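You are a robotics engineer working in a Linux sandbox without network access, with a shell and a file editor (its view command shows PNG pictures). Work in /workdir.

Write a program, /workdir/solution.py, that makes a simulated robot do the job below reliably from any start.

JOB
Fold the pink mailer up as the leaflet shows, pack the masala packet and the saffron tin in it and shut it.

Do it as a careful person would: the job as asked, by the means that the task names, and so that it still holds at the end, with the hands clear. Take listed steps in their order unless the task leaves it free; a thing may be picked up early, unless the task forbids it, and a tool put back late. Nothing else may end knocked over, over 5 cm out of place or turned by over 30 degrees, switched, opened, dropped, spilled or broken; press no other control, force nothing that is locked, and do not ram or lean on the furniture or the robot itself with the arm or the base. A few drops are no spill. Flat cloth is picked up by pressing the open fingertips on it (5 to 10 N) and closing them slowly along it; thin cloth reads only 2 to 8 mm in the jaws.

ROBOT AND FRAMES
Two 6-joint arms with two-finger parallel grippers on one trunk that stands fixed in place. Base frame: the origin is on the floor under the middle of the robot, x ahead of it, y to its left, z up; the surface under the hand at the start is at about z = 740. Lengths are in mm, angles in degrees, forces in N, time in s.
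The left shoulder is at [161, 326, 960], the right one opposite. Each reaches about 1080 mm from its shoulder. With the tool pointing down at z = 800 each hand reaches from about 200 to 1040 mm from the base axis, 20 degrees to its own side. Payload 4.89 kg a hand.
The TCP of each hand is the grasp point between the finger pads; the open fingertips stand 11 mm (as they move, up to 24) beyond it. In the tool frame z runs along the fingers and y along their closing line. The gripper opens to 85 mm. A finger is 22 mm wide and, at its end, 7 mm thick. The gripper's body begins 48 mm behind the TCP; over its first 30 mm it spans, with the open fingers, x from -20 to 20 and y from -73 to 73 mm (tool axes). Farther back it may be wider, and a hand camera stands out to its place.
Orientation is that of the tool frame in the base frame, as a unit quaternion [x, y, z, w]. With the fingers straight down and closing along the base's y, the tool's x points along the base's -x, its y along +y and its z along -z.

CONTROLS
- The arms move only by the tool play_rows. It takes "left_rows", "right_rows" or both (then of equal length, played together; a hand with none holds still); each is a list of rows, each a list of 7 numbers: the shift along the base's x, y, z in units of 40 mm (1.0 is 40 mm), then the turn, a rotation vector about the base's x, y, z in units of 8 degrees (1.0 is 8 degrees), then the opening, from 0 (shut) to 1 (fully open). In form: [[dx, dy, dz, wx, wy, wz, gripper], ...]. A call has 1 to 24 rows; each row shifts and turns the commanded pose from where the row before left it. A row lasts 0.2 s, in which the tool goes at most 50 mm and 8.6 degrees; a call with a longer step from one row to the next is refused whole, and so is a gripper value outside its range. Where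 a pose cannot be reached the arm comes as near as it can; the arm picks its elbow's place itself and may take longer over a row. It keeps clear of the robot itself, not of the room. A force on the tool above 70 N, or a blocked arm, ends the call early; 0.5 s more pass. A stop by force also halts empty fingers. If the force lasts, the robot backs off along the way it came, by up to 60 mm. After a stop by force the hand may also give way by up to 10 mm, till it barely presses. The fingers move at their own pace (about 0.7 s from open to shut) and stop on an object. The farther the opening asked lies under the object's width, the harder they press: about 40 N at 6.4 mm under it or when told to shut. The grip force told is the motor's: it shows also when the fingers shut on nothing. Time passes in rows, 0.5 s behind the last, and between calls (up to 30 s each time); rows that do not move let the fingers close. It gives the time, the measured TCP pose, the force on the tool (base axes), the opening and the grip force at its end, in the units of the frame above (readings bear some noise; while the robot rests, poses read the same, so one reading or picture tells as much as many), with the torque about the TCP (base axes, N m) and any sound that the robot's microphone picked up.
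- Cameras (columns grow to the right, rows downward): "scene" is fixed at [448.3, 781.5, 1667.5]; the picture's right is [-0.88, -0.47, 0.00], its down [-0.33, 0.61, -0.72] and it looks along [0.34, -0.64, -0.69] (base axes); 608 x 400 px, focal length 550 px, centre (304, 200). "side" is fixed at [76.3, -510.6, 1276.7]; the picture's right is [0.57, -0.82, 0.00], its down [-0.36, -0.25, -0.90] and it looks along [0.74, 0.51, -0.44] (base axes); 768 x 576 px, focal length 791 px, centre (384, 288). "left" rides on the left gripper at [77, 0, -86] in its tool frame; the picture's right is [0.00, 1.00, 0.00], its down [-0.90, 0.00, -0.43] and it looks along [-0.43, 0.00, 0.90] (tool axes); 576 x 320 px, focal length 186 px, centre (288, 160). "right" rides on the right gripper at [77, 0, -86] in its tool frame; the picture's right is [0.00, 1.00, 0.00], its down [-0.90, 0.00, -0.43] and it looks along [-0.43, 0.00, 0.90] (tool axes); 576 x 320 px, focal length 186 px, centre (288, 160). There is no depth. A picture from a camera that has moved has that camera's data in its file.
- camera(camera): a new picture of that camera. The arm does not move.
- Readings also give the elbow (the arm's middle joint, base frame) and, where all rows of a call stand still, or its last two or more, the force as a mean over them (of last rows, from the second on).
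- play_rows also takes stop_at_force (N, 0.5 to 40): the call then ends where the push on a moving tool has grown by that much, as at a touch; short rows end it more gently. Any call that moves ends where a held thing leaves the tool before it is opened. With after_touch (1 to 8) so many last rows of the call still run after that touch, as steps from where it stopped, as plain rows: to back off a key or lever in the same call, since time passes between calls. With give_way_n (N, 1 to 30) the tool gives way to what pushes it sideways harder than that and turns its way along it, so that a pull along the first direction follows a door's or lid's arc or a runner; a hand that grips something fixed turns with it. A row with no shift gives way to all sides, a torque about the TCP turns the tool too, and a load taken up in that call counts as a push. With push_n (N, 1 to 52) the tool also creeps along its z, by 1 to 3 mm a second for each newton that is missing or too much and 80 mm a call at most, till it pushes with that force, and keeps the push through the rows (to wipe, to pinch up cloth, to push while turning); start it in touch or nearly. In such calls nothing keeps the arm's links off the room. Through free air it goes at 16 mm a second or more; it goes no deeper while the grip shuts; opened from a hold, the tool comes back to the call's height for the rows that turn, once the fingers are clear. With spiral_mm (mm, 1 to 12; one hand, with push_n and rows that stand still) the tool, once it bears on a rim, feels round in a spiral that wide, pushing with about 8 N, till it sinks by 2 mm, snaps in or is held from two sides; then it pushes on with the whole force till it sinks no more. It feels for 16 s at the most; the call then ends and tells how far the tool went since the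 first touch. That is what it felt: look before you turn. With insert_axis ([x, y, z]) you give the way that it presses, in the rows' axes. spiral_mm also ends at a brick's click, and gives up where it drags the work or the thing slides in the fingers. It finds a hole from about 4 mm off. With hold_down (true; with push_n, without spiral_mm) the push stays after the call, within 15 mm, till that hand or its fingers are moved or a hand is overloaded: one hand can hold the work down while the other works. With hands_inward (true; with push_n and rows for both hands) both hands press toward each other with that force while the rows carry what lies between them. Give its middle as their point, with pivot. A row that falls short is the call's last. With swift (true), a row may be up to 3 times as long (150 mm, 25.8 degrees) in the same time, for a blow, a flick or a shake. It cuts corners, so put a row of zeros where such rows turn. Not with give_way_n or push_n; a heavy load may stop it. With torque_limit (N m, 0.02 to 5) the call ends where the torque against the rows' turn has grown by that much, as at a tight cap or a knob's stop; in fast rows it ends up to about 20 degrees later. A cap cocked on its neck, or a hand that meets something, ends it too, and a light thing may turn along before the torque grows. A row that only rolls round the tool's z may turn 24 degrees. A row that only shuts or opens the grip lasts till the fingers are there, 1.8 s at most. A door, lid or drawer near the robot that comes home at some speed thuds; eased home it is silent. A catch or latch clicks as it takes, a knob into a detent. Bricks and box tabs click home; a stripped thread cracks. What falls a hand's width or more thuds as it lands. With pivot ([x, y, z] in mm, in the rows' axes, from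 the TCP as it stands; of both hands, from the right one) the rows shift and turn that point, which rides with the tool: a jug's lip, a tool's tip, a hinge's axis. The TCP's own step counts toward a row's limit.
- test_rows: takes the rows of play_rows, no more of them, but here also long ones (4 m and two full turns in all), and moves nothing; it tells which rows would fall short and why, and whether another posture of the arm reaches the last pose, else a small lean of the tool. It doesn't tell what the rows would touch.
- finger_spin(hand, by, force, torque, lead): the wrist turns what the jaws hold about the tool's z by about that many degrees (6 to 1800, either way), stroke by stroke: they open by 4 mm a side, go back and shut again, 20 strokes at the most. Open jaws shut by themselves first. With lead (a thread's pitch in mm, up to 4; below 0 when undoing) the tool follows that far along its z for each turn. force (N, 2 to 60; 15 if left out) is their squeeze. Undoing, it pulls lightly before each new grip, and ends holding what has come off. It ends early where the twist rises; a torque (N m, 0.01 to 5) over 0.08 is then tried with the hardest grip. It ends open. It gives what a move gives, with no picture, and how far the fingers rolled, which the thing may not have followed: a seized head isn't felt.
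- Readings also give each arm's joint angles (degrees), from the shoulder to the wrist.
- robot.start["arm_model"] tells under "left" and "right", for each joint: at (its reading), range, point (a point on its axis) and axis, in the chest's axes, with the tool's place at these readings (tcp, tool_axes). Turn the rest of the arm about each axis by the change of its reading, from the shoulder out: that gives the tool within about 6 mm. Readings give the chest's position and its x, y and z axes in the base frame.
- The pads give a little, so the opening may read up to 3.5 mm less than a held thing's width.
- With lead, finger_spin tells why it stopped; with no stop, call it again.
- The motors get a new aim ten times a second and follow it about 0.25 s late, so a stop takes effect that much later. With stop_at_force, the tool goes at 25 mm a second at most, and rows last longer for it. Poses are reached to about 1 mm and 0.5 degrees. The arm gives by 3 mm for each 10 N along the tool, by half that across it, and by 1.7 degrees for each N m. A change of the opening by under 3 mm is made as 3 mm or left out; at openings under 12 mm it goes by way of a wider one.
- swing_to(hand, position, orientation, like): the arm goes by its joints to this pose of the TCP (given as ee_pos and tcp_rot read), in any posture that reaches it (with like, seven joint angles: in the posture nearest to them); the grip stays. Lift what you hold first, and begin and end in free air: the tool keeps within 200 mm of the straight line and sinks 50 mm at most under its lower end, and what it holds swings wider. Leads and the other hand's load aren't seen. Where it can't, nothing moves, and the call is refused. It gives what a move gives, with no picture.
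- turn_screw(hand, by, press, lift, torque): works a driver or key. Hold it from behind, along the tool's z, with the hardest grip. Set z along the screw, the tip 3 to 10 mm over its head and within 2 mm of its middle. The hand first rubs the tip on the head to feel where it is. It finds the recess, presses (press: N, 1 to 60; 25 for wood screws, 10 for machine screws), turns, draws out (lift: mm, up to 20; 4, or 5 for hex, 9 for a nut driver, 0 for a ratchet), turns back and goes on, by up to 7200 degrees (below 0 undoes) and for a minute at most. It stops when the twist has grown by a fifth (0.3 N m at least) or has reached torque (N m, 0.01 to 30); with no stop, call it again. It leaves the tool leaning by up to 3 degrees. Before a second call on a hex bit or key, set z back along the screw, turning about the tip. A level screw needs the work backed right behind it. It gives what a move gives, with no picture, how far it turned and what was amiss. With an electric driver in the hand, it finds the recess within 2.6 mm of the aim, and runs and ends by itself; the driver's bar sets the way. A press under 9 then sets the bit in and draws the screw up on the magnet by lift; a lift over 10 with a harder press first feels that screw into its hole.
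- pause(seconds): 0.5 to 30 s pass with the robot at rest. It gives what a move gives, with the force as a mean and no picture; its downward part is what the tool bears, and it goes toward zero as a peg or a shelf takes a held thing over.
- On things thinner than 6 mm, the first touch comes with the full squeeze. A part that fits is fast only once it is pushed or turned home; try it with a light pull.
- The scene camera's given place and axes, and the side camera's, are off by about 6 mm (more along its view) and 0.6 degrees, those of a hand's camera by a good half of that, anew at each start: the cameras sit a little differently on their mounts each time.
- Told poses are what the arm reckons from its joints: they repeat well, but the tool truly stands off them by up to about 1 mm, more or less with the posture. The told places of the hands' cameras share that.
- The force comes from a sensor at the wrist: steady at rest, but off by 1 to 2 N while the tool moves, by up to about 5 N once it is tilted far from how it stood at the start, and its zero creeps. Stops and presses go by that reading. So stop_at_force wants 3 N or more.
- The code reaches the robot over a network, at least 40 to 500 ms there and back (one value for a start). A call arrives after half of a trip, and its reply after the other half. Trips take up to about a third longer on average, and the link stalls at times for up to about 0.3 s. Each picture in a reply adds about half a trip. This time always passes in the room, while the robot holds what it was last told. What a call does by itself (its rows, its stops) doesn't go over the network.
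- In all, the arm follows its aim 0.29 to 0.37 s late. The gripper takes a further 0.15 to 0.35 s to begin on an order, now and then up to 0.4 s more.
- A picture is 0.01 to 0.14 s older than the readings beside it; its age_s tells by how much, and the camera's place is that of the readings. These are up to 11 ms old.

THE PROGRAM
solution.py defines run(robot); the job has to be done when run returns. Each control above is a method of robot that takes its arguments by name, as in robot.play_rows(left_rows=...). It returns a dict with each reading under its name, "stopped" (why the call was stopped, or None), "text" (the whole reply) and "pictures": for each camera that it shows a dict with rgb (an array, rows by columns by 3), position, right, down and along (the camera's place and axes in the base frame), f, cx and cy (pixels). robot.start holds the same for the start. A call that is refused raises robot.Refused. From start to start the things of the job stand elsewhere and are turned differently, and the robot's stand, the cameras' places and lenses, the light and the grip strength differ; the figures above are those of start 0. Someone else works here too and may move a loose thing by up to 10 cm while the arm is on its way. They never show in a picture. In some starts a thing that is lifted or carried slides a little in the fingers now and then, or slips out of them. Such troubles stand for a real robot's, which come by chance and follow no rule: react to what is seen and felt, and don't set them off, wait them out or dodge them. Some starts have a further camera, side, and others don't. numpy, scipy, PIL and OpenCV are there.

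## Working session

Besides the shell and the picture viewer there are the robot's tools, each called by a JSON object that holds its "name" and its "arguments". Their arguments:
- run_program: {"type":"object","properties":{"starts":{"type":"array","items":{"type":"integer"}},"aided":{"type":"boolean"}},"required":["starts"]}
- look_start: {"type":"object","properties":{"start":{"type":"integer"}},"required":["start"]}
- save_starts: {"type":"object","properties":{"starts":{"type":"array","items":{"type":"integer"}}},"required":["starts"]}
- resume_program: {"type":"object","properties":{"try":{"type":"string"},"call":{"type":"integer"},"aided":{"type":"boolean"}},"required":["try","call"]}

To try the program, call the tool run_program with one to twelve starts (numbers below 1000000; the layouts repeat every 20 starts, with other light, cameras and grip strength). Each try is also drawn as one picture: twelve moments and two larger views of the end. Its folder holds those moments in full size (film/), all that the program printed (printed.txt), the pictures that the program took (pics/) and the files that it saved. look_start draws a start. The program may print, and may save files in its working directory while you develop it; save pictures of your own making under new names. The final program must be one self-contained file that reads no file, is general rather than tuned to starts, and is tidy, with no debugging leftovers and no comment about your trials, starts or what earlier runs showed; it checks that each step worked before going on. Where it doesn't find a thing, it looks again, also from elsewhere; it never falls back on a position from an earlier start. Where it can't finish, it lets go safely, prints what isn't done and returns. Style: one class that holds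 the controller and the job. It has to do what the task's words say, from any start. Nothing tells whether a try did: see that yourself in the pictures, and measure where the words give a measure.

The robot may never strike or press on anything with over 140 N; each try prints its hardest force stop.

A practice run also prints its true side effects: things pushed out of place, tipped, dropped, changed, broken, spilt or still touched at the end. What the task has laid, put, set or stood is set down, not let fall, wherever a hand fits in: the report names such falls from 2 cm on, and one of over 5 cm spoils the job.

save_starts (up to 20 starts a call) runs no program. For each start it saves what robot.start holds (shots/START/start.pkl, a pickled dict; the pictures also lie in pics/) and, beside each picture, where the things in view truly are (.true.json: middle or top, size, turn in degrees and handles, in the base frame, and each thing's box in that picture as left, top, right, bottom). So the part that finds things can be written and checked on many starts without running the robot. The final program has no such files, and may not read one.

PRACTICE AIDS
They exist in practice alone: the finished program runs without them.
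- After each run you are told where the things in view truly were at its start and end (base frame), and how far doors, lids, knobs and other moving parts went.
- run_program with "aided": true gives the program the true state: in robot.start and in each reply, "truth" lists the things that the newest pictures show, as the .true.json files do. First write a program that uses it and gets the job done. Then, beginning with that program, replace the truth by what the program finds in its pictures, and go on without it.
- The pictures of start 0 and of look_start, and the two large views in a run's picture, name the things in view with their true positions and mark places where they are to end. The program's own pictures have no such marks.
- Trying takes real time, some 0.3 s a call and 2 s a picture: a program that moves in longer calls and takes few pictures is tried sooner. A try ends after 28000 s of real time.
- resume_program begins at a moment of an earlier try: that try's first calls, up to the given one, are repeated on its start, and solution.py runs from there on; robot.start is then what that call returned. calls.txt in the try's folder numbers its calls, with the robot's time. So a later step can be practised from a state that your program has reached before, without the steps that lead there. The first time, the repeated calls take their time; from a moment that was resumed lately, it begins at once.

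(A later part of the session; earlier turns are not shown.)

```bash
    """Along a silhouette: how far it sticks out of what the window shows, how each move changes that, and how sure it is."""
    drawn, sides = silhouette(window, pixels, parts)
    span = pixels[sides[:, 1]] - pixels[sides[:, 0]]
    length = norm(span, axis=1) + 1e-9
    count = np.ceil(np.minimum(length, 600) / 2).astype(int)
    side = np.repeat(np.arange(len(sides)), count)
    share = np.concatenate([(np.arange(n) + 0.5) / n for n in count])[:, None]
    points, moves = (p[..., sides[side, 0], :] * (1 - share) + p[..., sides[side, 1], :] * share for p in (pixels, moves))
    outward = (span[:, ::-1] * (1, -1) / length[:, None])[side]
    across = (points[:, None] + np.arange(-2.5, 3)[:, None] * outward[:, None]).astype(np.float32)
    drawn, shown, known = (cv2.remap(m, across, None, cv2.INTER_LINEAR) for m in (drawn, window["shown"], window["known"]))
    sure = (drawn[:, 4] < 0.2) * ramp(known[:, 1:5].mean(1), 0.4, 1.0) * (length / count)[side]
    return (drawn * known - shown).sum(1), (moves * outward).sum(2), sure


def fit(thing, views, mounts, guess, spread, grains=(8, 4, 2, 1), loose=()):
    """Fit a thing's silhouettes to the views. spread tells how far each value may be off; the loose cameras' mounts are fitted too."""
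    sigma = np.concatenate([list(spread.values()), *(MOUNT_ERROR[c] for c in loose)])
    prior = np.concatenate([[guess[name] for name in spread], np.zeros(6 * len(loose))])
    x = np.concatenate([prior[:len(spread)], *(mounts[c] for c in loose)])

    def unpack(values):
        return {**guess, **dict(zip(spread, values))}, {**mounts, **dict(zip(loose, values[len(spread):].reshape(-1, 6)))}

    for grain in grains:
        cut = windows(thing, views, unpack(x)[1], unpack(x)[0], grain, 15 + 5 * grain)
        for _ in range(8):
            trials = [(SHAPES[thing](state), cameras) for state, cameras in map(unpack, [x, *(x + 0.01 * np.eye(len(x)))])]
            H, g = np.diag(sigma ** -2.0), (x - prior) / sigma ** 2
            for window in cut:
                pixels = np.array([corners(window, cameras[window["camera"]], parts) for parts, cameras in trials])
                error, J, sure = outline_errors(window, pixels[0], (pixels[1:] - pixels[0]) / 0.01, trials[0][0])
                weighted = J * (0.2 * sure / (1 + error ** 2))
                H, g = H + weighted @ J.T, g + weighted @ error
            change = -np.linalg.solve(H, g)
            x = x + change
            if np.abs(change).max() < 0.1 * grain:
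                break
    return unpack(x)


def search_blank(views, mounts):
    """The flat blank anywhere on the table, with the share of it that was seen."""
    xs, ys = np.arange(200, 1400, 6.0), np.arange(-800, 800, 6.0)
    shown, known = plan_view("mailer", views, mounts, TABLE + CARD, xs, ys)
    votes, found = (2 * shown - known) / np.maximum(known, 1), []
    for yaw in np.arange(-180.0, 180, 5):
        stencil = np.zeros((101, 101), np.float32)
        for outline, _ in mailer_shape({"x": 0, "y": 0, "yaw": yaw}):
            cv2.fillConvexPoly(stencil, (outline[:, 1::-1] / 6 + 50).round().astype(np.int32), 1)
        score = cv2.matchTemplate(votes, stencil, cv2.TM_CCORR) / stencil.sum()
        i, j = np.unravel_index(score.argmax(), score.shape)
        found.append(({"x": xs[i + 50], "y": ys[j + 50], "yaw": yaw, **FLAT}, score[i, j]))
    return max(found, key=lambda f: f[1])


def search_mailer(views, mounts, expected, doubts):
    """The partly folded mailer near where it is expected, trying all angles for the creases in doubt; with its agreement."""
    cut = windows("mailer", views, mounts, expected, 6, 110)

    def best(state, options, margin):
        score, other = max(((agreement("mailer", cut, mounts, {**state, **o}), i) for i, o in enumerate(options)))
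        return {**state, **options[other]} if score > agreement("mailer", cut, mounts, state) + margin else state

    def refined(state):
        spread = {"x": 10, "y": 10, "yaw": 6, **{c: 10 if c in doubts or state[c] > 10 and c in ("front", "back") else 3 for c in FLAT}}
        return fit("mailer", views, mounts, state, spread)[0]

    def reconsidered(state):
        for crease in doubts:
            state = best(state, [{crease: angle} for angle in range(0, 111, 10)], 0.006)
        return state

    shifts = [{"x": expected["x"] + dx, "y": expected["y"] + dy} for dx in range(-100, 101, 20) for dy in range(-100, 101, 20)]
    found = [refined(reconsidered(s)) for s in (expected, refined(best(expected, shifts, 0.03)))]
    state = max(found, key=lambda s: agreement("mailer", cut, mounts, s))
    return state, agreement("mailer", windows("mailer", views, mounts, state, 3, 15), mounts, state)


def search_item(name, views, mounts, floor=TABLE):
    """An item lying on that floor, or None."""
    xs, ys = np.arange(400, 1300, 4.0), np.arange(-800, 800, 4.0)
    shown, known = plan_view(name, views, mounts, floor + 12, xs, ys)
    score = cv2.blur(shown / (known + 0.3), (9, 9))
    i, j = np.unravel_index(score.argmax(), score.shape)
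    guess = {"x": xs[i], "y": ys[j], "z": floor, "yaw": 0.0}
    cut = windows(name, views, mounts, guess, 2, 40)
    guess = max(({**guess, "yaw": yaw} for yaw in range(0, 180, 15)), key=lambda s: agreement(name, cut, mounts, s))
    state = fit(name, views, mounts, guess, {"x": 10, "y": 10, "yaw": 20}, (4, 2, 1))[0]
    return state if score[i, j] > 0.3 and agreement(name, cut, mounts, state) > 0.4 else None


def table_edge(views, mounts):
    """The x at which the table top begins."""
    xs = np.arange(400, 900, 1.0)
    shown, known = plan_view("table", views, mounts, TABLE, xs, np.arange(-400, 400, 4.0)).sum(2)
    return xs[np.cumsum(2 * shown - known).argmin()] + 0.5


class Job:
    def __init__(self, robot):
        self.robot, self.reply = robot, robot.start
        self.aim = {}
        for hand in HANDS:
            self.sync(hand, min(85.0, self.opening(hand)))
        self.shoulder = {hand: np.array(robot.start["arm_model"][hand]["point"][0][:2]) for hand in HANDS}
        self.mounts = {camera: np.zeros(6) for camera in robot.start["pictures"]}
        self.fixed_cameras = [camera for camera in self.mounts if camera not in HANDS]
        self.views, self.mailer, self.edge = [], None, None
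        self.clicks = 0

    # ---- motion

    def opening(self, hand):
        return self.reply[hand + "_gripper_width"]

    def tips(self, hand):
        return self.reply[hand + "_ee_pos"] + Rot.from_quat(self.reply[hand + "_tcp_rot"]).apply((0, 0, reach(self.opening(hand))))

    def sync(self, hand, opening):
        self.aim[hand] = np.array(self.reply[hand + "_ee_pos"], float), Rot.from_quat(self.reply[hand + "_tcp_rot"]), opening

    def subdivide(self, goals, step):
        """Both hands' poses, row by row, on the way through these goals."""
        path, last = [], self.aim
        for goal in goals:
            goal = {**last, **goal}
            legs = {h: (goal[h][0] - last[h][0], (goal[h][1] * last[h][1].inv()).as_rotvec()) for h in HANDS}
            n = int(np.ceil(max(max(norm(d) / step, np.degrees(norm(w)) / 8, 0.01) for d, w in legs.values())))
            path += [{h: (last[h][0] + d * k / n, Rot.from_rotvec(w * k / n) * last[h][1], goal[h][2]) for h, (d, w) in legs.items()}
                     for k in range(1, n + 1)]
            last = goal
        return path

    def move(self, ways, step=45.0, rest=0, carrying=False, **options):
        """Move the hands together through their poses. False if an awaited touch or a lost load ended the move."""
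        ways = {h: w if isinstance(w, list) else [w] for h, w in ways.items()}
        goals = [{h: w[min(i, len(w) - 1)] for h, w in ways.items()} for i in range(max(map(len, ways.values())))]
        path, hands = self.subdivide(goals + goals[-1:] * rest, step), tuple(ways)
        while path:
            part = path[:24]
            rows = {h + "_rows": [[*((b[h][0] - a[h][0]) / 40).tolist(), *((b[h][1] * a[h][1].inv()).as_rotvec(degrees=True) / 8).tolist(),
                                   float(b[h][2] / 85)] for a, b in zip([self.aim] + part, part)] for h in hands}
            self.reply = self.robot.play_rows(**rows, **options)
            self.clicks += self.reply["text"].count("click")
            why = self.reply["stopped"]
            if not why:
                self.aim, path = dict(part[-1]), path[24:]
                continue
            row = re.search(r"row (\d+)", why)
            path = path[min(int(row.group(1)) if row else len(part), len(part)) - 1:]
            for hand in HANDS:
                self.sync(hand, path[0][hand][2])
            if "stop_at_force" in options or carrying and "left the tool" in why:
                return False
            if "left the tool" not in why:
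                raise Stuck(why)
            path, hands = self.subdivide(path, 45.0), HANDS
        return True

    def grip(self, hand, opening, rest=2):
        self.move({hand: (*self.aim[hand][:2], opening)}, rest=rest)

    def expect_between(self, hand, low, high, what):
        if not low < self.opening(hand) < high:
            raise Stuck(f"the {hand} hand does not hold {what}")

    def world(self, point):
        return (self.mailer["x"], self.mailer["y"], TABLE) + about_z(self.mailer["yaw"]).apply(point)

    def local(self, point):
        return about_z(-self.mailer["yaw"]).apply(point - self.world((0, 0, 0)))

    def pose(self, point, along=DOWN, camera=FRONT, opening=0.0, **contact):
        """tool_pose in the mailer's axes."""
        p, R, _ = tool_pose(np.asarray(point, float), along, camera, opening, **contact)
        return self.world(p), about_z(self.mailer["yaw"]) * R, opening

    def shifted(self, pose, by):
        return pose[0] + about_z(self.mailer["yaw"]).apply(by), pose[1], pose[2]

    def pin(self, u, v, lean=0.0, pitch=0.0):
        """Shut fingertips on the card at (u, v), the hand leaning outward and toward the robot."""
        return self.pose((u, v, CARD), (-np.sign(u) * sin(lean), cos(lean) * sin(pitch), -cos(lean) * cos(pitch)), toward=DOWN)

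    def hold(self, hand, spot, force=20.0, height=25):
        self.move({hand: over(spot, height)})
        self.move({hand: [over(spot, 3), pressing(spot, force)]}, step=10, rest=1)

    def lift(self, hand, height):
        self.move({hand: [over(self.aim[hand], 14), over(self.aim[hand], height)]})

    def vantage(self, hand, away=0.0):
        out = 1 if hand == "left" else -1
        heading = np.array([cos(30 + away / 4), -out * sin(30 + away / 4), 0])
        return tool_pose(np.array([self.edge - 50 + away, out * (160 + away), TABLE + 210 + away / 2]), sin(35) * heading + (0, 0, -cos(35)), -heading)

    def back_off(self):
        """Let go of the card and lift both hands clear of it."""
        self.move({h: (*self.aim[h][:2], min(85.0, self.opening(h) + 14) if self.opening(h) > 1.5 else 0.0) for h in HANDS}, rest=2)
        self.move({h: over(self.aim[h], max(0.0, TABLE + 200 - self.tips(h)[2])) for h in HANDS}, step=20)

    # ---- looking

    def snap(self, cameras):
        self.views = [make_view(camera, self.robot.camera(camera=camera)) for camera in cameras]
        return self.views

    def survey(self):
        """Find the blank and the table's edge. Seen with the wrists turned two ways, the blank also calibrates the cameras."""
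        views = [make_view(camera, self.robot.start) for camera in self.mounts]
        blank, share = search_blank(views, self.mounts)
        spots = [(blank["x"], blank["y"])] if share > 0.5 else []
        for x, y in spots + [(760, 0), (740, 180), (740, -180)]:
            overhead = []
            for turned in (False, True):
                self.move({hand: tool_pose(np.array([np.clip(x, 720, 770), np.clip(y, -120, 120) - 170 * side, TABLE + 250]),
                                           camera=(0, -side, 0) if turned else (-1, 0, 0)) for side, hand in HAND.items()}, rest=2)
                overhead += self.snap(HANDS)
            blank, share = search_blank(views + overhead, self.mounts)
            if share > 0.6:
                self.edge = table_edge(overhead[2:], self.mounts)
                self.move({hand: self.vantage(hand) for hand in HANDS}, rest=2)
                self.views = overhead + self.snap(self.mounts)
                self.mailer, self.mounts = fit("mailer", self.views, self.mounts, blank, {"x": 20, "y": 20, "yaw": 8}, loose=tuple(self.mounts))
                self.edge = table_edge(overhead[2:], self.mounts)
                return True
        return False

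    def look(self, expected=None, hands=HANDS):
        """Stand back and measure the mailer's place and creases, given the angles that the last step should have left."""
        expected = expected or {}
        for away in (0, 60, 120):
            self.move({hand: self.vantage(hand, away) for hand in hands}, rest=2)
            views = self.snap([*hands, *self.fixed_cameras])
            guess = {**self.mailer, **expected}
            if max(guess[crease] for crease in FLAT) < 8:
                state = fit("mailer", views, self.mounts, search_blank(views, self.mounts)[0], {"x": 20, "y": 20, "yaw": 8})[0]
                score = agreement("mailer", windows("mailer", views, self.mounts, state, 3, 15), self.mounts, state)
            else:
                state, score = search_mailer(views, self.mounts, guess, [c for c in expected if c in FLAT])
            if score > 0.75:
                self.mailer = state
                return
        raise Unfinished("the mailer is not to be seen")

    def find_item(self, name):
        """Where an item lies on the table, from the last pictures or from new ones."""
        found = search_item(name, self.views, self.mounts)
        for away in (0, 120, 200):
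            if found is None:
                self.move({hand: self.vantage(hand, away) for hand in HANDS}, rest=2)
                found = search_item(name, self.snap(self.mounts), self.mounts)
        if found is None:
            raise Unfinished(f"the {name} is not to be seen")
        return found

    # ---- carrying the items

    def jaws(self, point, yaw, opening, lean=(0, 0, 0)):
        """Jaws round an item whose underside has its middle at this point; they close across the direction yaw."""
        heading = np.array([cos(yaw), sin(yaw), 0])
        return tool_pose(np.add(point, (0, 0, 6 + 25 * norm(lean))), sin(15) * heading + (0, 0, -cos(15)) + lean, -heading, opening)

    def grasp_pose(self, name, hand, item):
        """The pose and heading in which to take an item; the hand leans out as far as its arm's reach asks."""
        point = np.array([item["x"], item["y"], item["z"]])
        outward = unit([*(point[:2] - self.shoulder[hand]), 0])
        yaw = wrap(item["yaw"], 180) if name == PACKET else np.degrees(np.arctan2(outward[1], outward[0]))
        for lean in np.arange(0, 0.7, 0.05):
            pose = self.jaws(point, yaw, 80, lean * outward)
            if norm(pose[1].apply((0, 0, -238))[:2] + pose[0][:2] - self.shoulder[hand]) < WRIST_REACH:
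                break
        return pose, yaw, lean

    def pick(self, name, hand, item):
        """Take an item, aiming by a last look from just above it. Gives its heading in the jaws, or None if it was missed."""
        for _ in range(4):
            pose, yaw, _ = self.grasp_pose(name, hand, item)
            self.move({hand: over(pose, 55)}, rest=2)
            item = search_item(name, self.snap([hand]), self.mounts)
            if item is None:
                return None
            seen, heading, _ = self.grasp_pose(name, hand, item)
            if norm(seen[0] - pose[0]) < 20 and abs(heading - yaw) < 15:
                break
        else:
            return None
        self.move({hand: over(seen, 22)})
        if not self.move({hand: seen}, step=5, stop_at_force=8):
            return None
        self.grip(hand, 43, 3)
        return heading if 45 < self.opening(hand) < 56 else None

    def set_down(self, hand, pose, opening):
        """Lower the held item until it touches, and let go of it."""
        if self.move({hand: over(pose, 14)}, step=20, carrying=True):
            self.move({hand: over(pose, -5)}, step=4, stop_at_force=3)
        self.grip(hand, opening)
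        self.move({hand: over(self.aim[hand], 30)})

    def withdraw(self, hand):
        """From an item's place back to the vantage, round the outside of the mailer."""
        self.grip(hand, max(70.0, self.aim[hand][2]))
        self.move({hand: [over(self.aim[hand], TABLE + 150 - self.tips(hand)[2]), self.vantage(hand, 90), self.vantage(hand)]})

    def free_spot(self, out, item, lane):
        """The bare place nearest to an item that lies beside the mailer's lane and in easy reach."""
        xs, ys = self.edge + np.arange(0, 400, 5.0), out * (lane + np.arange(-50, 300, 5.0))
        shown, _ = plan_view("table", self.views, self.mounts, TABLE, xs, ys)
        grid = np.dstack(np.meshgrid(xs, ys, indexing="ij"))
        bare = (shown > 0.5) | (norm(grid - (item["x"], item["y"]), axis=2) < 70)
        bare = cv2.erode(bare.astype(np.uint8), np.ones((25, 25)), borderValue=0) > 0
        usable = bare & (grid[..., 0] > self.edge + 90) & (norm(grid - self.shoulder[HAND[-out]], axis=2) < WRIST_REACH - 60)
        if not usable.any():
            raise Unfinished("there is no room beside the mailer")
        return np.array([*min(grid[usable], key=lambda p: norm(p - (item["x"], item["y"]))), TABLE])

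    def make_room(self, name):
        """Set an item aside if it lies where the blank or the hands will pass, or at the end of the arm's reach."""
        item = self.find_item(name)
        middle = self.world(MIDDLE)[1]
        out = 1 if item["y"] > middle else -1
        hand, lane = HAND[-out], 300 + max(0, out * middle)
        if out * item["y"] > lane and not self.grasp_pose(name, hand, item)[2]:
            return True
        spot = self.free_spot(out, item, lane + 15)
        self.move({hand: over(self.grasp_pose(name, hand, item)[0], 130)})
        heading = self.pick(name, hand, item)
        if heading is not None:
            turn = about_z(np.clip(heading, -30, 30) - heading)
            p, R, opening = self.aim[hand]
            goal = np.array([*(spot[:2] + turn.apply(p - self.tips(hand))[:2]), p[2]]), turn * R, opening
            if self.move({hand: [over(self.aim[hand], 25), over(goal, 25)]}, step=25, carrying=True):
                self.set_down(hand, goal, 70)
        self.withdraw(hand)
        self.look()
        return False

    def peek(self, hand, name):
        """Where an item lies in the open box, as (u, v, turn), or None."""
        self.move({hand: [over(self.aim[hand], max(0, TABLE + 110 - self.tips(hand)[2])), self.pose((0, 10, 145), (0, sin(15), -cos(15)), opening=60)]}, rest=2)
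        item = search_item(name, self.snap([hand]), self.mounts, TABLE + CARD)
        if item is None:
            return None
        u, v, _ = self.local(np.array([item["x"], item["y"], TABLE]))
        return (u, v, wrap(item["yaw"] - self.mailer["yaw"] - 90, 180)) if abs(u) < 80 and abs(v) < 54 else None

    def bring(self, name, u, v):
        """Carry an item from the table into the box. Gives the hand that did it, or None."""
        item = self.find_item(name)
        side = -1 if item["y"] > self.mailer["y"] else 1
        hand = HAND[side]
        self.move({hand: [self.vantage(hand, 90), over(self.grasp_pose(name, hand, item)[0], 130)]})
        heading = self.mailer["yaw"] + 90
        place = self.jaws(self.world((u, v, CARD)), heading, 43, about_z(self.mailer["yaw"]).apply((0.05 * (u < 0) * -1, 0, 0)))
        beside = self.jaws(self.world((side * 220, 20, 0)), heading, 43)
        if self.pick(name, hand, item) is not None:
            way = [over(self.aim[hand], 30), over(beside, 30), over(beside, 85), over(place, 82)]
            if self.move({hand: way}, step=25, carrying=True) and self.opening(hand) > 45:
                self.snap([hand])
                self.set_down(hand, place, 57)
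                return hand
        self.withdraw(hand)
        return None

    def pack_tin(self):
        """The open jaws fit only the middle of the box: the tin is set down there and pushed on to the right."""
        hand = self.bring(TIN, 15, 23)
        tin = hand and self.peek(hand, TIN)
        if tin:
            way = [(tin[0] - 44, 100), (tin[0] - 44, 14), (10, 14), (2, 14), (2, 110)]
            self.move({hand: [self.pose((u, tin[1] + 3, z), (0, sin(15), -cos(15))) for u, z in way[:1]]}, rest=2)
            self.move({hand: [self.pose((u, tin[1] + 3, z), (0, sin(15), -cos(15))) for u, z in way[1:]]}, step=15)
            tin = self.peek(hand, TIN)
        self.look()
        return bool(tin) and 36 < tin[0] < 49

    def pack_packet(self):
        hand = self.bring(PACKET, -19, 3)
        packet = hand and self.peek(hand, PACKET)
        self.look()
        return bool(packet) and packet[1] - 44 - 25 * abs(sin(packet[2])) > -48

    # ---- laying the blank at the table's edge

    def stroke(self, middle, yaw):
        """Both hands' ways for a slide that brings the blank's middle and its yaw to these values, or None."""
        spots = np.array([(side * u, v, 0.0) for side, hand in HAND.items() for panel, points in DRAG_SPOTS.items() for u, v in points
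                          if self.mailer.get(f"{hand} {panel}", self.mailer.get(panel, 0)) < 8])
        start, turn = self.world(MIDDLE), wrap(yaw - self.mailer["yaw"])
        shares = np.linspace(0, 1, int(abs(turn) / 5) + 2)
        tracks = np.array([start + k * (middle - start) + about_z(self.mailer["yaw"] + k * turn).apply(spots - MIDDLE) for k in shares])
        borne = (tracks[..., 0].min(0) > self.edge + 28) & (tracks[..., 0].max(0) < self.edge + 330)
        left, right = (borne & (norm(tracks[..., :2] - self.shoulder[hand], axis=2).max(0) < WRIST_REACH) for hand in HANDS)
        gap = (tracks[:, :, None, 1] - tracks[:, None, :, 1]).min(0) * (left[:, None] & right[None])
        if gap.max() < 170:
            return None
        return {hand: [tool_pose(tracks[i, spot] + (0, 0, CARD), camera=about_z((k - 0.5) * turn).apply((-1, 0, 0))) for i, k in enumerate(shares)]
                for hand, spot in zip(HANDS, np.unravel_index(gap.argmax(), gap.shape))}

    def slide(self, ways):
        self.move({h: [over(w[0], 130), over(w[0], 30)] for h, w in ways.items()})
        self.move({h: [over(w[0], 3), pressing(w[0], 12)] for h, w in ways.items()}, step=20, rest=1)
        self.move({h: [pressing(p, 12) for p in w[1:]] for h, w in ways.items()}, step=20, rest=1)
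        self.move({h: [over(w[-1], 8), over(w[-1], 130)] for h, w in ways.items()})

    def place(self, slack=1.0):
        """Slide the blank, stroke by stroke, until it lies square with its base just inside the table's edge."""
        for _ in range(12):
            turn, middle = wrap(-90 - self.mailer["yaw"]), self.world(MIDDLE)
            if abs(self.mailer["x"] - self.edge - INSET) + 3.5 * abs(turn) < 7 * slack and abs(self.mailer["y"]) < 25 * slack:
                return True
            centre = np.array([self.edge + 140, 0, TABLE])
            options = [(np.array([self.edge + INSET + MIDDLE[1], 0, TABLE]), turn)] if abs(turn) < 50 else []
            options += [(centre, np.clip(turn, -most, most)) for most in (90, 70, 50, 30) if middle[0] < self.edge + 175]
            ways = next(filter(None, (self.stroke(goal, self.mailer["yaw"] + by) for goal, by in options + [(centre, 0)])), None)
            if ways is None:
                return False
            self.slide(ways)
            self.look({"x": self.mailer["x"]})
        return False

    # ---- front and back wall

    def front_push(self, hinge_v, radius, angle, pitch):
        """A fingertip under the card that stands out toward the robot from this hinge."""
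        out, normal = np.array([0, -cos(angle), sin(angle)]), np.array([0, sin(angle), cos(angle)])
        return self.pose((32, hinge_v, CARD / 2) + radius * out - CARD / 2 * normal, (0, sin(pitch), -cos(pitch)), toward=normal)

    def raise_back(self):
        """Hold the back wall down and tilt the base up against it: the crease then keeps the lid off the table."""
        self.place(1.5)
        way = [self.front_push(54, 158, a, 55) for a in (-10, *range(0, 51, 5))]
        wait, spot = self.shifted(way[0], (0, -35, 0)), self.pin(-30, 84, 10)
        self.move({"left": over(spot, 80), "right": over(wait, 90)})
        self.hold("left", spot)
        self.move({"right": [wait, way[0]]})
        self.move({"right": way[1:]}, step=15)
        self.move({"right": way[-3:0:-2] + [wait, over(wait, 140)]})
        self.lift("left", 110)
        self.look({"back": 20})
        return self.mailer["back"] > 12

    def rod(self, angle, u=48):
        """The right hand's shut fingers, from the side, under the far end of the lid."""
        out, normal = np.array([0, cos(angle), sin(angle)]), np.array([0, -sin(angle), cos(angle)])
        return self.pose((u, 54, CARD / 2) + 202 * out - 10 * normal, (-cos(30), 0, -sin(30)), camera=(0, 0, 1))

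    def fold_back(self):
        ready, spot = self.rod(8, u=150), self.pin(-25, -1, 0, 66)
        self.move({"left": over(self.pin(-25, 0, 0, 40), 100), "right": over(ready, 150)})
        self.hold("left", spot, height=45)
        self.move({"right": [ready, self.rod(8)]})
        self.move({"right": [self.rod(a) for a in range(15, 141, 5)]}, step=30)
        self.move({"right": [self.rod(a) for a in range(130, 59, -10)] + [self.rod(60, u=190)]})
        self.lift("left", 60)
        self.look({"back": 68})
        return self.mailer["back"] > 50

    def fold_front(self):
        self.place(2.5)
        under, spot = self.front_push(-54, 50, -30, 55), self.pin(-42, 12, 22, 10)
        wait = self.shifted(under, (0, -35, 0))
        self.move({"left": over(spot, 110), "right": over(wait, 110)})
        self.hold("left", spot, 24)
        self.move({"right": [wait, under]})
        way = [self.front_push(-54, 48, a, np.interp(a, (60, 130), (55, 35))) for a in range(-20, 141, 10)]
        self.move({"right": way}, step=12)
        self.move({"right": way[-2:7:-2] + [over(wait, 60), over(wait, 140)]})
        self.lift("left", 110)
        self.look({"front": 66})
        return self.mailer["front"] > 50

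    # ---- ears and side walls

    def hold_base(self, side, ready):
        """The other hand holds the base down, while the hand of this side waits at the ready pose."""
        spot = self.pin(-side * 28, 4, 8, 8)
        self.move({HAND[-side]: over(spot, 110), HAND[side]: ready})
        self.hold(HAND[-side], spot, 22)

    def ear_push(self, side, end, angle):
        up, inward = np.array([0, end * cos(68), sin(68)]), np.array([0, -end * sin(68), cos(68)])
        across = np.array([side, 0, 0])
        out, normal = across * cos(angle) + inward * sin(angle), inward * cos(angle) - across * sin(angle)
        point = (side * 85, end * 54, CARD / 2) + np.interp(angle, (0, 90), (26, 14)) * up + 39 * out - CARD / 2 * normal
        return self.pose(point, (-side * cos(35), 0, -sin(35)), toward=normal)

    def fold_ears(self, side):
        """Both ears of a side are bent far past square, so that they spring back to square."""
        hand = HAND[side]
        front, front_low, middle, back_low, clear = (self.pose((side * 165, v, z), (-side * cos(35), 0, -sin(35)))
                                                     for v, z in ((-95, 140), (-95, 22), (0, 30), (95, 22), (0, 110)))
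        self.hold_base(side, front)
        self.move({hand: front_low})
        for end, after in ((-1, back_low), (1, clear)):
            self.move({hand: [self.ear_push(side, end, a) for a in (-25, *range(0, 161, 10))]}, step=12)
            self.move({hand: [self.ear_push(side, end, a) for a in range(140, 39, -20)] + [middle, after]})
        self.lift(HAND[-side], 110)
        ears = [hand + " front ear", hand + " back ear"]
        self.look({"front": 60, "back": 60, **dict.fromkeys(ears, 88)})
        return min(self.mailer[ear] for ear in ears) > 60

    def wall_push(self, side, u, v, z, lean, pitch, opening=50.0):
        """The inner fingertip at this point of a side."""
        along = np.array([-side * sin(lean), cos(lean) * sin(pitch), -cos(lean) * cos(pitch)])
        return self.pose((side * u, v, z), along, (0, -cos(pitch), -sin(pitch)), opening, finger=(-side, 0, 0))

    def raise_flap(self, side):
        """Bend a side flap up from where it overhangs the table."""
        def at(angle, v=-37):
            return self.wall_push(side, 88 + 112 * cos(angle) + 7 * sin(angle), v, 112 * sin(angle) - 12 * cos(angle), 0, 56, 0.0)

        hand = HAND[side]
        self.place(2.0)
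        self.hold_base(side, self.wall_push(side, 200, -75, 100, 0, 56, 0.0))
        self.move({hand: [at(-8, -75), at(-8)]})
        self.move({hand: [at(a) for a in range(0, 101, 10)]}, step=20)
        self.move({hand: [at(80), at(60), at(40), at(40, -80), over(at(40, -80), 110)]})
        self.lift(HAND[-side], 110)
        self.look({hand + " wall": 48})
        return self.mailer[hand + " wall"] > 32

    def ear_jaws(self, z, opening):
        return self.pose((85, 9, z), (0, sin(25), -cos(25)), opening=opening)

    def square_walls(self):
        """The left fingers draw their ears together, which stands both long walls up; the right hand pinches its ears to keep them so."""
        def tips(z, opening):
            return self.pose((-90, 0, z), camera=(-1, 0, 0), opening=opening)

        self.move({"left": tips(150, 85), "right": self.ear_jaws(130, 32)})
        self.move({"left": tips(75, 85), "right": self.ear_jaws(105, 32)})
        self.move({"left": tips(56, 85)}, step=10, rest=1)
        for z, opening in ((52, 65), (46, 45), (41, 24), (44, 34)):
            self.move({"left": tips(z, opening)}, rest=2)
        self.move({"right": self.ear_jaws(22, 32)}, step=25)
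        self.grip("right", 0, 3)
        self.expect_between("right", 1.5, 7, "the ears")
        self.lift("left", 110)
        inward = np.clip(self.edge + 70 - self.mailer["x"], 0, 60)
        self.move({"right": [self.shifted(self.aim["right"], (0, inward, z)) for z in (0, -5)]}, step=15)
        self.look({"x": self.mailer["x"] + inward, "front": 86, "back": 85}, ["left"])
        return min(self.mailer["front"], self.mailer["back"]) > 78

    def wall_jaws(self, side, z, opening, u=84.8, v=20):
        return self.pose((side * u, v, z), (0, sin(33), -cos(33)), opening=opening)

    def roll_wall(self, side):
        """Raise a side wall, roll its lining over the ears, pinch the two together and press the rim till the tabs click."""
        hand = HAND[side]
        way = [self.wall_push(side, 88 + 112 * cos(a) + 7 * sin(a), -12, 112 * sin(a) - 6 * cos(a), 32, 45) for a in range(30, 91, 10)]
        self.move({hand: [self.wall_push(side, 225, -25, z, 32, 45) for z in (150, 52)] + way[:1]})
        self.move({hand: way}, step=20)
        way = [(88 - 46 * sin(a) + 6 * cos(a), np.interp(a, (0, 90), (-12, 0)), 72 + 40 * cos(a),
                np.interp(a, (20, 90), (32, 8)), np.interp(a, (0, 90), (45, 20))) for a in range(15, 91, 15)]
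        way += [(41, 4, 59, 5, 22), (43, 9, 47, 2, 26), (47, 14, 37, 0, 30)]
        self.move({hand: [self.wall_push(side, *point) for point in way]}, step=10)
        for pose in (self.wall_jaws(side, 30, 34, u=78), self.wall_jaws(side, 30, 16), self.wall_jaws(side, 28, 0)):
            self.move({hand: pose}, rest=3)
        self.expect_between(hand, 7, 12.5, "the rolled wall")
        self.grip(hand, 14)
        self.clicks = 0
        self.move({hand: [self.wall_jaws(side, 16, 14), self.wall_jaws(side, 1, 14)]}, step=6, rest=1)
        self.move({hand: self.wall_jaws(side, 28, 14, v=8)})
        return self.clicks > 0

    def hold_wall(self):
        self.grip("left", 0, 3)
        self.expect_between("left", 7, 12.5, "the left wall")
        self.move({"left": over(self.aim["left"], -4)})

    def let_go(self, hands):
        self.move({hand: (*self.aim[hand][:2], 24.0) for hand in hands}, rest=2)
        self.move({hand: over(self.aim[hand], 130) for hand in hands})

    def lock_walls(self):
        rolled = {"wall": 90, "rim": 88, "lining": 92}
        if not (self.square_walls() and self.roll_wall(-1)):
            raise Stuck("the left wall is not locked")
        self.hold_wall()
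        self.let_go(["right"])
        self.look({"left " + part: angle for part, angle in rolled.items()}, ["right"])
        if not self.roll_wall(1):
            raise Stuck("the right wall is not locked")
        self.let_go(HANDS)
        self.look({"front": 88, "back": 88, **{f"{hand} {part}": angle for hand in HANDS for part, angle in rolled.items()}})
        return min(self.mailer[crease] for crease in ("front", "back", "left wall", "right wall")) > 78

    # ---- the lid

    def lid_axes(self, lid):
        """The lid's hinge, its way from the hinge and its inner normal."""
        slope = 88 + lid
        return np.array([0, 54 + 65 * cos(88), CARD / 2 + 65 * sin(88)]), np.array([0, cos(slope), sin(slope)]), np.array([0, -sin(slope), cos(slope)])

    def tuck_jaws(self, angle, u, opening):
        hinge, up, inward = self.lid_axes(0)
        out = up * cos(angle) + inward * sin(angle)
        return self.pose(hinge + 104.6 * up + 36 * out + (u, 0, 0), (-1, 0, 0), out, opening)

    def crease_tuck(self):
        self.move({"left": [self.wall_jaws(-1, 110, 30, v=-20), self.wall_jaws(-1, 28, 30, v=8)]})
        self.hold_wall()
        self.move({"right": [self.pose((170, -20, 230), (-1, 0, -1), opening=40), self.tuck_jaws(0, 130, 40), self.tuck_jaws(0, 50, 40)]})
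        self.grip("right", 0, 3)
        self.expect_between("right", 1.5, 5, "the tuck")
        self.move({"right": [self.tuck_jaws(a, 50, 0) for a in (*range(8, 105, 8), *range(96, 55, -8))]})
        self.grip("right", 36)
        self.move({"right": self.tuck_jaws(56, 150, 36)})
        self.let_go(["left"])
        self.look({"tuck": 53})
        return self.mailer["tuck"] > 35

    def wing_jaws(self, side, wing, lid, back=0.0, opening=0.0):
        hinge, up, inward = self.lid_axes(lid)
        out = np.array([side * cos(wing), 0, 0]) + inward * sin(wing)
        along = -(out * sin(35) + up * cos(35))
        return self.pose(hinge + (side * 77, 0, 0) + 56 * up + 26 * out - back * along, along, out, opening)

    def fold_wings(self):
        """Both hands fold the wings and tip the lid by them until they have entered the box."""
        def both(poses):
            return {hand: [self.wing_jaws(side, *pose) for pose in poses] for side, hand in HAND.items()}

        self.move(both([(0, 0, 90, 40), (0, 0, 0, 40)]))
        self.move(both([(0, 0)]), rest=3)
        for hand in HANDS:
            self.expect_between(hand, 1.5, 5, "its wing")
        self.move(both([(a, 0) for a in range(8, 97, 8)] + [(np.interp(a, (20, 36), (96, 92)), a) for a in range(4, 37, 4)]))

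    def leave_wing(self, side):
        self.grip(HAND[side], 34)
        self.move({HAND[side]: self.wing_jaws(side, 92, 36, 80, 34)})

    def astride(self, lid, tuck, at):
        """One fingertip on the tuck, this far from its crease, the other on the lid."""
        hinge, up, inward = self.lid_axes(lid)
        along_lid, off_lid = 104.6 + at * cos(tuck) + CARD / 2 * sin(tuck), at * sin(tuck) - CARD / 2 * cos(tuck)
        front = hinge + along_lid * up + off_lid * inward
        rear = hinge + (along_lid - np.sqrt(56 ** 2 - (off_lid + CARD / 2) ** 2)) * up - CARD / 2 * inward
        return self.pose((front + rear) / 2 + (15, 0, 0), np.cross((1, 0, 0), front - rear), (1, 0, 0), 56.0)

    def tuck_in(self):
        """The right hand bends the tuck under and brings the lid down, while the left one steadies the box."""
        self.fold_wings()
        self.leave_wing(1)
        first = self.astride(36, 56, 44)
        self.move({"right": [self.pose((150, -90, 230), camera=(1, -1, 0), opening=56), over(first, 70), first]})
        self.leave_wing(-1)
        rim = self.pose((-93.5, -5, 66.6), (sin(20), 0, -cos(20)), camera=(-1, 0, 0))
        self.move({"left": [self.pose((-150, -80, 130), (1, 1, -2), camera=(-1, -1, 0)), self.shifted(rim, (-25, 0, 30))]})
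        self.hold("left", rim, 14, 12)
        way = [(np.interp(tuck, (56, 114), (37, 48)), tuck, 44) for tuck in range(60, 115, 6)]
        way += [(53, 117, 44), (58, 116, 41), (63, 112, 36), (68, 106, 29), (73, 99, 21), (78, 90, 12)]
        self.move({"right": [self.astride(*point) for point in way]}, step=8)
        self.lift("right", 100)
        self.lift("left", 100)
        self.look({"lid": 75, "tuck": 100, "left wing": 89, "right wing": 89})
        return self.mailer["lid"] > 55 and min(self.mailer[crease] for crease in ("tuck", "left wing", "right wing")) > 70

    def press_lid(self):
        above, near, home = (self.pose((0, -30, z), (0, sin(10), -cos(10))) for z in (170, 115, 61))
        self.move({"right": [above, near]})
        self.move({"right": home}, step=6, rest=2)
        height = self.tips("right")[2] - TABLE
        self.lift("right", 100)
        self.look({"lid": 90, "tuck": 90})
        return height < 71 and self.mailer["lid"] > 84

    # ---- the job

    def attempt(self, what, tries, step, *arguments):
        """Repeat a step until its own check passes."""
        for _ in range(tries):
            try:
                if step(*arguments):
                    return
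            except Stuck as trouble:
                print(f"{what}: {trouble}")
                self.back_off()
                self.look()
        raise Unfinished("it did not work")

    def steps(self):
        return [("find the blank", 1, self.survey),
                ("clear the packet out of the way", 5, self.make_room, PACKET),
                ("clear the tin out of the way", 5, self.make_room, TIN),
                ("lay the blank at the table's edge", 2, self.place),
                ("crease the back wall", 3, self.raise_back),
                ("fold the back wall", 3, self.fold_back),
                ("fold the front wall", 3, self.fold_front),
                ("fold the right ears", 3, self.fold_ears, 1),
                ("fold the left ears", 3, self.fold_ears, -1),
                ("raise the left wall", 3, self.raise_flap, -1),
                ("raise the right wall", 3, self.raise_flap, 1),
                ("roll the side walls in", 1, self.lock_walls),
                ("pack the tin", 5, self.pack_tin),
                ("pack the packet", 5, self.pack_packet),
                ("fold the tuck", 3, self.crease_tuck),
                ("tuck the lid in", 1, self.tuck_in),
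                ("press the lid shut", 3, self.press_lid)]

    def run(self, first=0):
        steps = self.steps()
        for index, step in enumerate(steps[first:], first):
            try:
                self.attempt(*step)
            except (Unfinished, Stuck, self.robot.Refused) as trouble:
                print(f"Stopped at '{step[0]}': {trouble}. Not done: {', '.join(s[0] for s in steps[index:])}.")
                return
        print("The mailer is folded, packed and shut.")


def run(robot):
    Job(robot).run()
E
cat > dbg.py <<'E'
# development wrapper: logs to log.txt, saves camera replies and checkpoints
import pickle,time,sys,os,re,numpy as np,cv2,job
from job import *
np.set_printoptions(precision=1,suppress=True,linewidth=220)
def short(n):
    n=n.replace('pink mailer ','')
    for a,b in (('front wall','front'),('back wall','back'),('tuck flap','tuck'),('outer wall','wall'),('wall top','rim'),('inner wall','lining'),('lid wing','wing')): n=n.replace(a,b)
    return n
def ab(n): return n[0].upper()+''.join(w[:2] for w in n.split()[1:]) if ' ' in n else n[:2].upper()
class Tap:
    def __init__(s,robot,d): s.r,s.d,s.start,s.Refused=robot,d,robot.start,robot.Refused
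    def __getattr__(s,name):
        def f(**k):
            r=getattr(s.r,name)(**k); s.d.called(name,k,r); return r
        return f
class Dbg(job.Job):
    film=()
    def __init__(s,robot,n=0):
        s.f=open('log.txt','w'); s.n=n; s.th={}; s.shots=[]; s.fresh=set(); s.t0=time.time(); s.idx=0; os.makedirs('d',exist_ok=True); s.raw=robot; s.nlook=0; s.label=''
        super().__init__(Tap(robot,s)); s.eat(robot.start)
    def log(s,*a): print(*a,file=s.f,flush=True)
    def eat(s,r):
        for t in r.get('truth') or []: s.th[short(t['name'])]=t; s.fresh.add(short(t['name']))
    def tstate(s):
        m=s.th.get('pink mailer')
        return m and dict(x=m['centre'][0],y=m['centre'][1],yaw=m['yaw'],**{k:s.th[k]['now'] for k in FLAT if k in s.th and k in s.fresh})
    def called(s,name,k,r):
        s.n+=1; s.eat(r)
        if name=='camera':
            c=k['camera']; p=dict(r['pictures'][c]); p['rgb']=cv2.imencode('.png',np.ascontiguousarray(p['rgb']))[1]
            s.shots.append((c,{**r,'pictures':{c:p}})); return
        if name!='play_rows': return
        s.fresh=set(); s.eat(r); o=''; fr=sys._getframe(2)
        while fr.f_code.co_name in('move','grip','lift','hold','f'): fr=fr.f_back
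        for h in HANDS:
            if h+'_rows' not in k and np.linalg.norm(r[h+'_force'])<4: continue
            tp=np.array(r[h+'_ee_pos'])+Rot.from_quat(r[h+'_tcp_rot']).apply([0,0,reach(r[h+'_gripper_width'])]); f=r[h+'_force']
            if s.mailer: tp=s.local(tp); f=about_z(-s.mailer['yaw']).apply(f)
            o+=f" {h[0].upper()}({tp[0]:.0f},{tp[1]:.0f},{tp[2]:.0f}) F({f[0]:.0f},{f[1]:.0f},{f[2]:.0f}) w{r[h+'_gripper_width']:.1f}"
        for l in r['text'].split('\n'):
            if l and not l.startswith(('t:','left_','right_','chest','left joints allow','right joints allow')) and l!=r['stopped']: o+=' | '+l[:150]
        if r['stopped']: o+=' STOP '+r['stopped'][:200]
        ang=' '.join(f"{ab(c)}={s.th[c]['now']:.0f}" for c in FLAT if c in s.fresh and abs(s.th[c]['now'])>2)
        s.log(f"  {s.n} t={r['t']:.0f} {fr.f_code.co_name}{o}"+(' ~ '+ang if ang else ''))
        if fr.f_code.co_name in s.film:
            for c in s.filmcams: s.eat(s.raw.camera(camera=c)); s.n+=1
    filmcams=('scene',)
    def dump(s,kind,**k):
        s.nlook+=1; pickle.dump(dict(kind=kind,shots=s.shots,mounts=s.mounts,mailer=s.mailer,edge=s.edge,truth=s.tstate(),th=dict(s.th),fresh=set(s.fresh),label=s.label,**k),open(f'd/{s.nlook:02d}_{kind}.pkl','wb')); s.shots=[]
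    def report(s,tag):
        m,t=s.mailer,s.tstate(); o=f"#{s.n} {tag}{s.nlook} in {m['x']-s.edge:.1f} y {m['y']:.1f} yaw {m['yaw']:.1f}"
        if t: o+=f" err({m['x']-t['x']:.1f},{m['y']-t['y']:.1f},{wrap(m['yaw']-t['yaw']):.1f})"
        for c in FLAT:
            tv=t.get(c) if t else None
            if abs(m[c])>4 or abs(tv or 0)>4: o+=f" {ab(c)}={m[c]:.0f}"+(f"/{tv:.0f}" if tv is not None else '')
        s.log(o)
    def survey(s):
        r=super().survey(); s.dump('survey'); s.report('survey'); s.log('# edge',s.edge,{c:m.round(1).tolist() for c,m in s.mounts.items()}); return r
    def look(s,expected=None,hands=HANDS):
        before=dict(s.mailer); t=time.process_time()
        try: super().look(expected,hands)
        finally: s.dump('look',before=before,expected=expected); s.report(f'({time.process_time()-t:.1f}s) look')
    def snap(s,cameras):
        v=super().snap(cameras); name=sys._getframe(1).f_code.co_name
        if name not in ('look','survey'):
            s.dump(name)
            for n in (PACKET,TIN):
                if n in s.fresh and n in s.th:
                    t=s.th[n]; e=search_item(n,v,s.mounts,TABLE+CARD*(name=='peek'))
                    if np.linalg.norm(np.array(t['centre'])-v[0]['position'])<260: s.log(f"#{s.n} {name}{s.nlook} {n[:3]} true{s.local(np.array(t['centre']))} {wrap(t['yaw']-s.mailer['yaw']-90,180):.0f} tilt {t['tilt']}",e and f"err({e['x']-t['centre'][0]:.1f},{e['y']-t['centre'][1]:.1f},{wrap(e['yaw']-t['yaw'],180)*(n==PACKET):.1f})")
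        return v
    def attempt(s,what,tries,step,*a):
        s.idx=[x[0] for x in s.steps()].index(what); s.label=what
        pickle.dump(dict(n=s.n,state={k:getattr(s,k) for k in('aim','mounts','mailer','edge')}),open(f'd/ck{s.idx:02d}.ck','wb'))
        s.log(f"== {s.idx} {what} call {s.n} t={s.reply['t']:.0f} real {time.time()-s.t0:.0f}")
        def wrapped(*a):
            try: r=step(*a)
            except Exception as e: s.log('!! ',type(e).__name__,str(e)[:200]); raise
            if not r: s.log('!! check failed')
            return r
        super().attempt(what,tries,wrapped,*a)
    def restore(s,run,idx):
        import glob; c=pickle.load(open(glob.glob(f'/workdir/runs/{run}*/d/ck{idx:02d}.ck')[0],'rb')); s.n=c['n']; s.__dict__.update(c['state'])
E
cat > solution.py <<'E'
import sys; sys.path.insert(0,'/workdir')
from dbg import *
def run(robot):
    Dbg(robot).run()
E
python3 -c "import dbg"; sed -n 60,200p lsim.py | cut -c1-220; cat t3.py
```

```text
[[60.0, 420.0, 0.0], [43.4, 283.0, 0.0]] [[-170.0, 170.0], [-95.0, 112.0], [0.0, 0.0], [2.0, 164.0], [-66.0, 273.0], [-170.0, 170.0], [-175.0, 175.0]]
        X+=f'<body name="saffron tin" pos="{f([*items[1][:2],749.5])}"><freejoint name="saffron tin"/>'+mesh('tin',cyl(25,-9.5,9.5,24),(130,30,100),'mass="0.02" friction="0.4"')+'</body>'
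        A=''.join(f'<mesh name="{n}" vertex="{f(p)}"/>' for n,p,_ in s.meshes)
        s.m=mujoco.MjModel.from_xml_string(f'<mujoco><option timestep="0.001" cone="elliptic" impratio="50" integrator="implicitfast"/><default><geom solref="0.003 1" solimp="0.97 0.995 0.001"/><equality solref="0.003 1"
        s.d=mujoco.MjData(s.m); m=s.m
        s.names=[n for n in s.P if n!='base']; s.jid=np.array([m.joint(n).id for n in s.names]); s.qa=m.jnt_qposadr[s.jid]
        s.L=np.array([s.P[n][4] for n in s.names])*k; s.mx=np.zeros(len(s.names)); s.lock=np.zeros(len(s.names),bool)
        st=pickle.load(open('/workdir/shots/4/start.pkl','rb')); s.arm={h:Arm(st['arm_model'][h]) for h in H}
        s.cmd={h:[np.array([560,330*(1-2*i),1040.]),Rot.from_quat([0,1,0,0]),85.] for i,h in enumerate(H)}; s.w={h:85. for h in H}
        s.bid={h:m.body(h).id for h in H}; s.fq={h:m.joint(h).qposadr[0] for h in H}; s.fv={h:m.joint(h).dofadr[0] for h in H}
        for h in H:
            s.d.qpos[s.fq[h]:s.fq[h]+7]=[*s.cmd[h][0]/1000,0,0,1,0]; s.arm[h].q=s.arm[h].ik(s.cmd[h][0],s.cmd[h][1].as_matrix())[0]
        for n,(mx,now) in (angles or {}).items(): i=s.names.index(n); s.mx[i]=mx; s.d.qpos[s.qa[i]]=np.radians(now)
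        s.F={h:np.zeros(6) for h in H}; s.t=0; s.film=[]; s.log=set(); s.sounds=[]; s.warn={}; s.arm_model=st['arm_model']
        s.hull=[(m.geom(n).bodyid[0],p/1000,ConvexHull(p),col) for n,p,col in s.meshes]
        s.run({},0.2); s.start=s.reply()
    def creases(s):
        th=np.degrees(s.d.qpos[s.qa]); s.mx=np.maximum(s.mx,th); mx=np.maximum(s.mx,11)
        up=np.interp(mx,[11,14,31,57,135,180],[0.7,3,13,28,70,96]); b=0.06*mx; rest=up-b; M=np.interp(mx,[11,20,40],[1.3e-3,1.25e-3,0.94e-3])*s.L
        k=M/np.radians(mx-rest+b); s.tf=np.clip(getattr(s,'tf',th),th-b/8,th+b/8); rest=(rest+8*s.tf)/9; k=k*9
        for n in H:
            i,j,l=[s.names.index(n+x) for x in(' outer wall',' wall top',' inner wall')]
            if not s.lock[l] and th[j]+th[l]>176 and abs(th[i]-90)<5: s.lock[[i,j,l]]=True; s.sounds.append('heard: click, click')
        rest[s.lock]=90; k[s.lock]=8
        if s.lock.any(): rest[:2]=89; k[:2]=8
        s.m.jnt_stiffness[s.jid]=k; s.m.qpos_spring[s.qa]=np.radians(rest)
    def run(s,new,T):
        n=int(round(T/0.004)); old={h:list(s.cmd[h]) for h in H}; d=s.d
        for h in new: s.cmd[h]=new[h]
        Q={h:(np.roll(old[h][1].as_quat(),1),np.roll(s.cmd[h][1].as_quat(),1)) for h in H}; e=np.zeros(3); Rm=np.zeros(9)
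        for i in range(n):
            a=(i+1)/n
            for k,h in enumerate(H):
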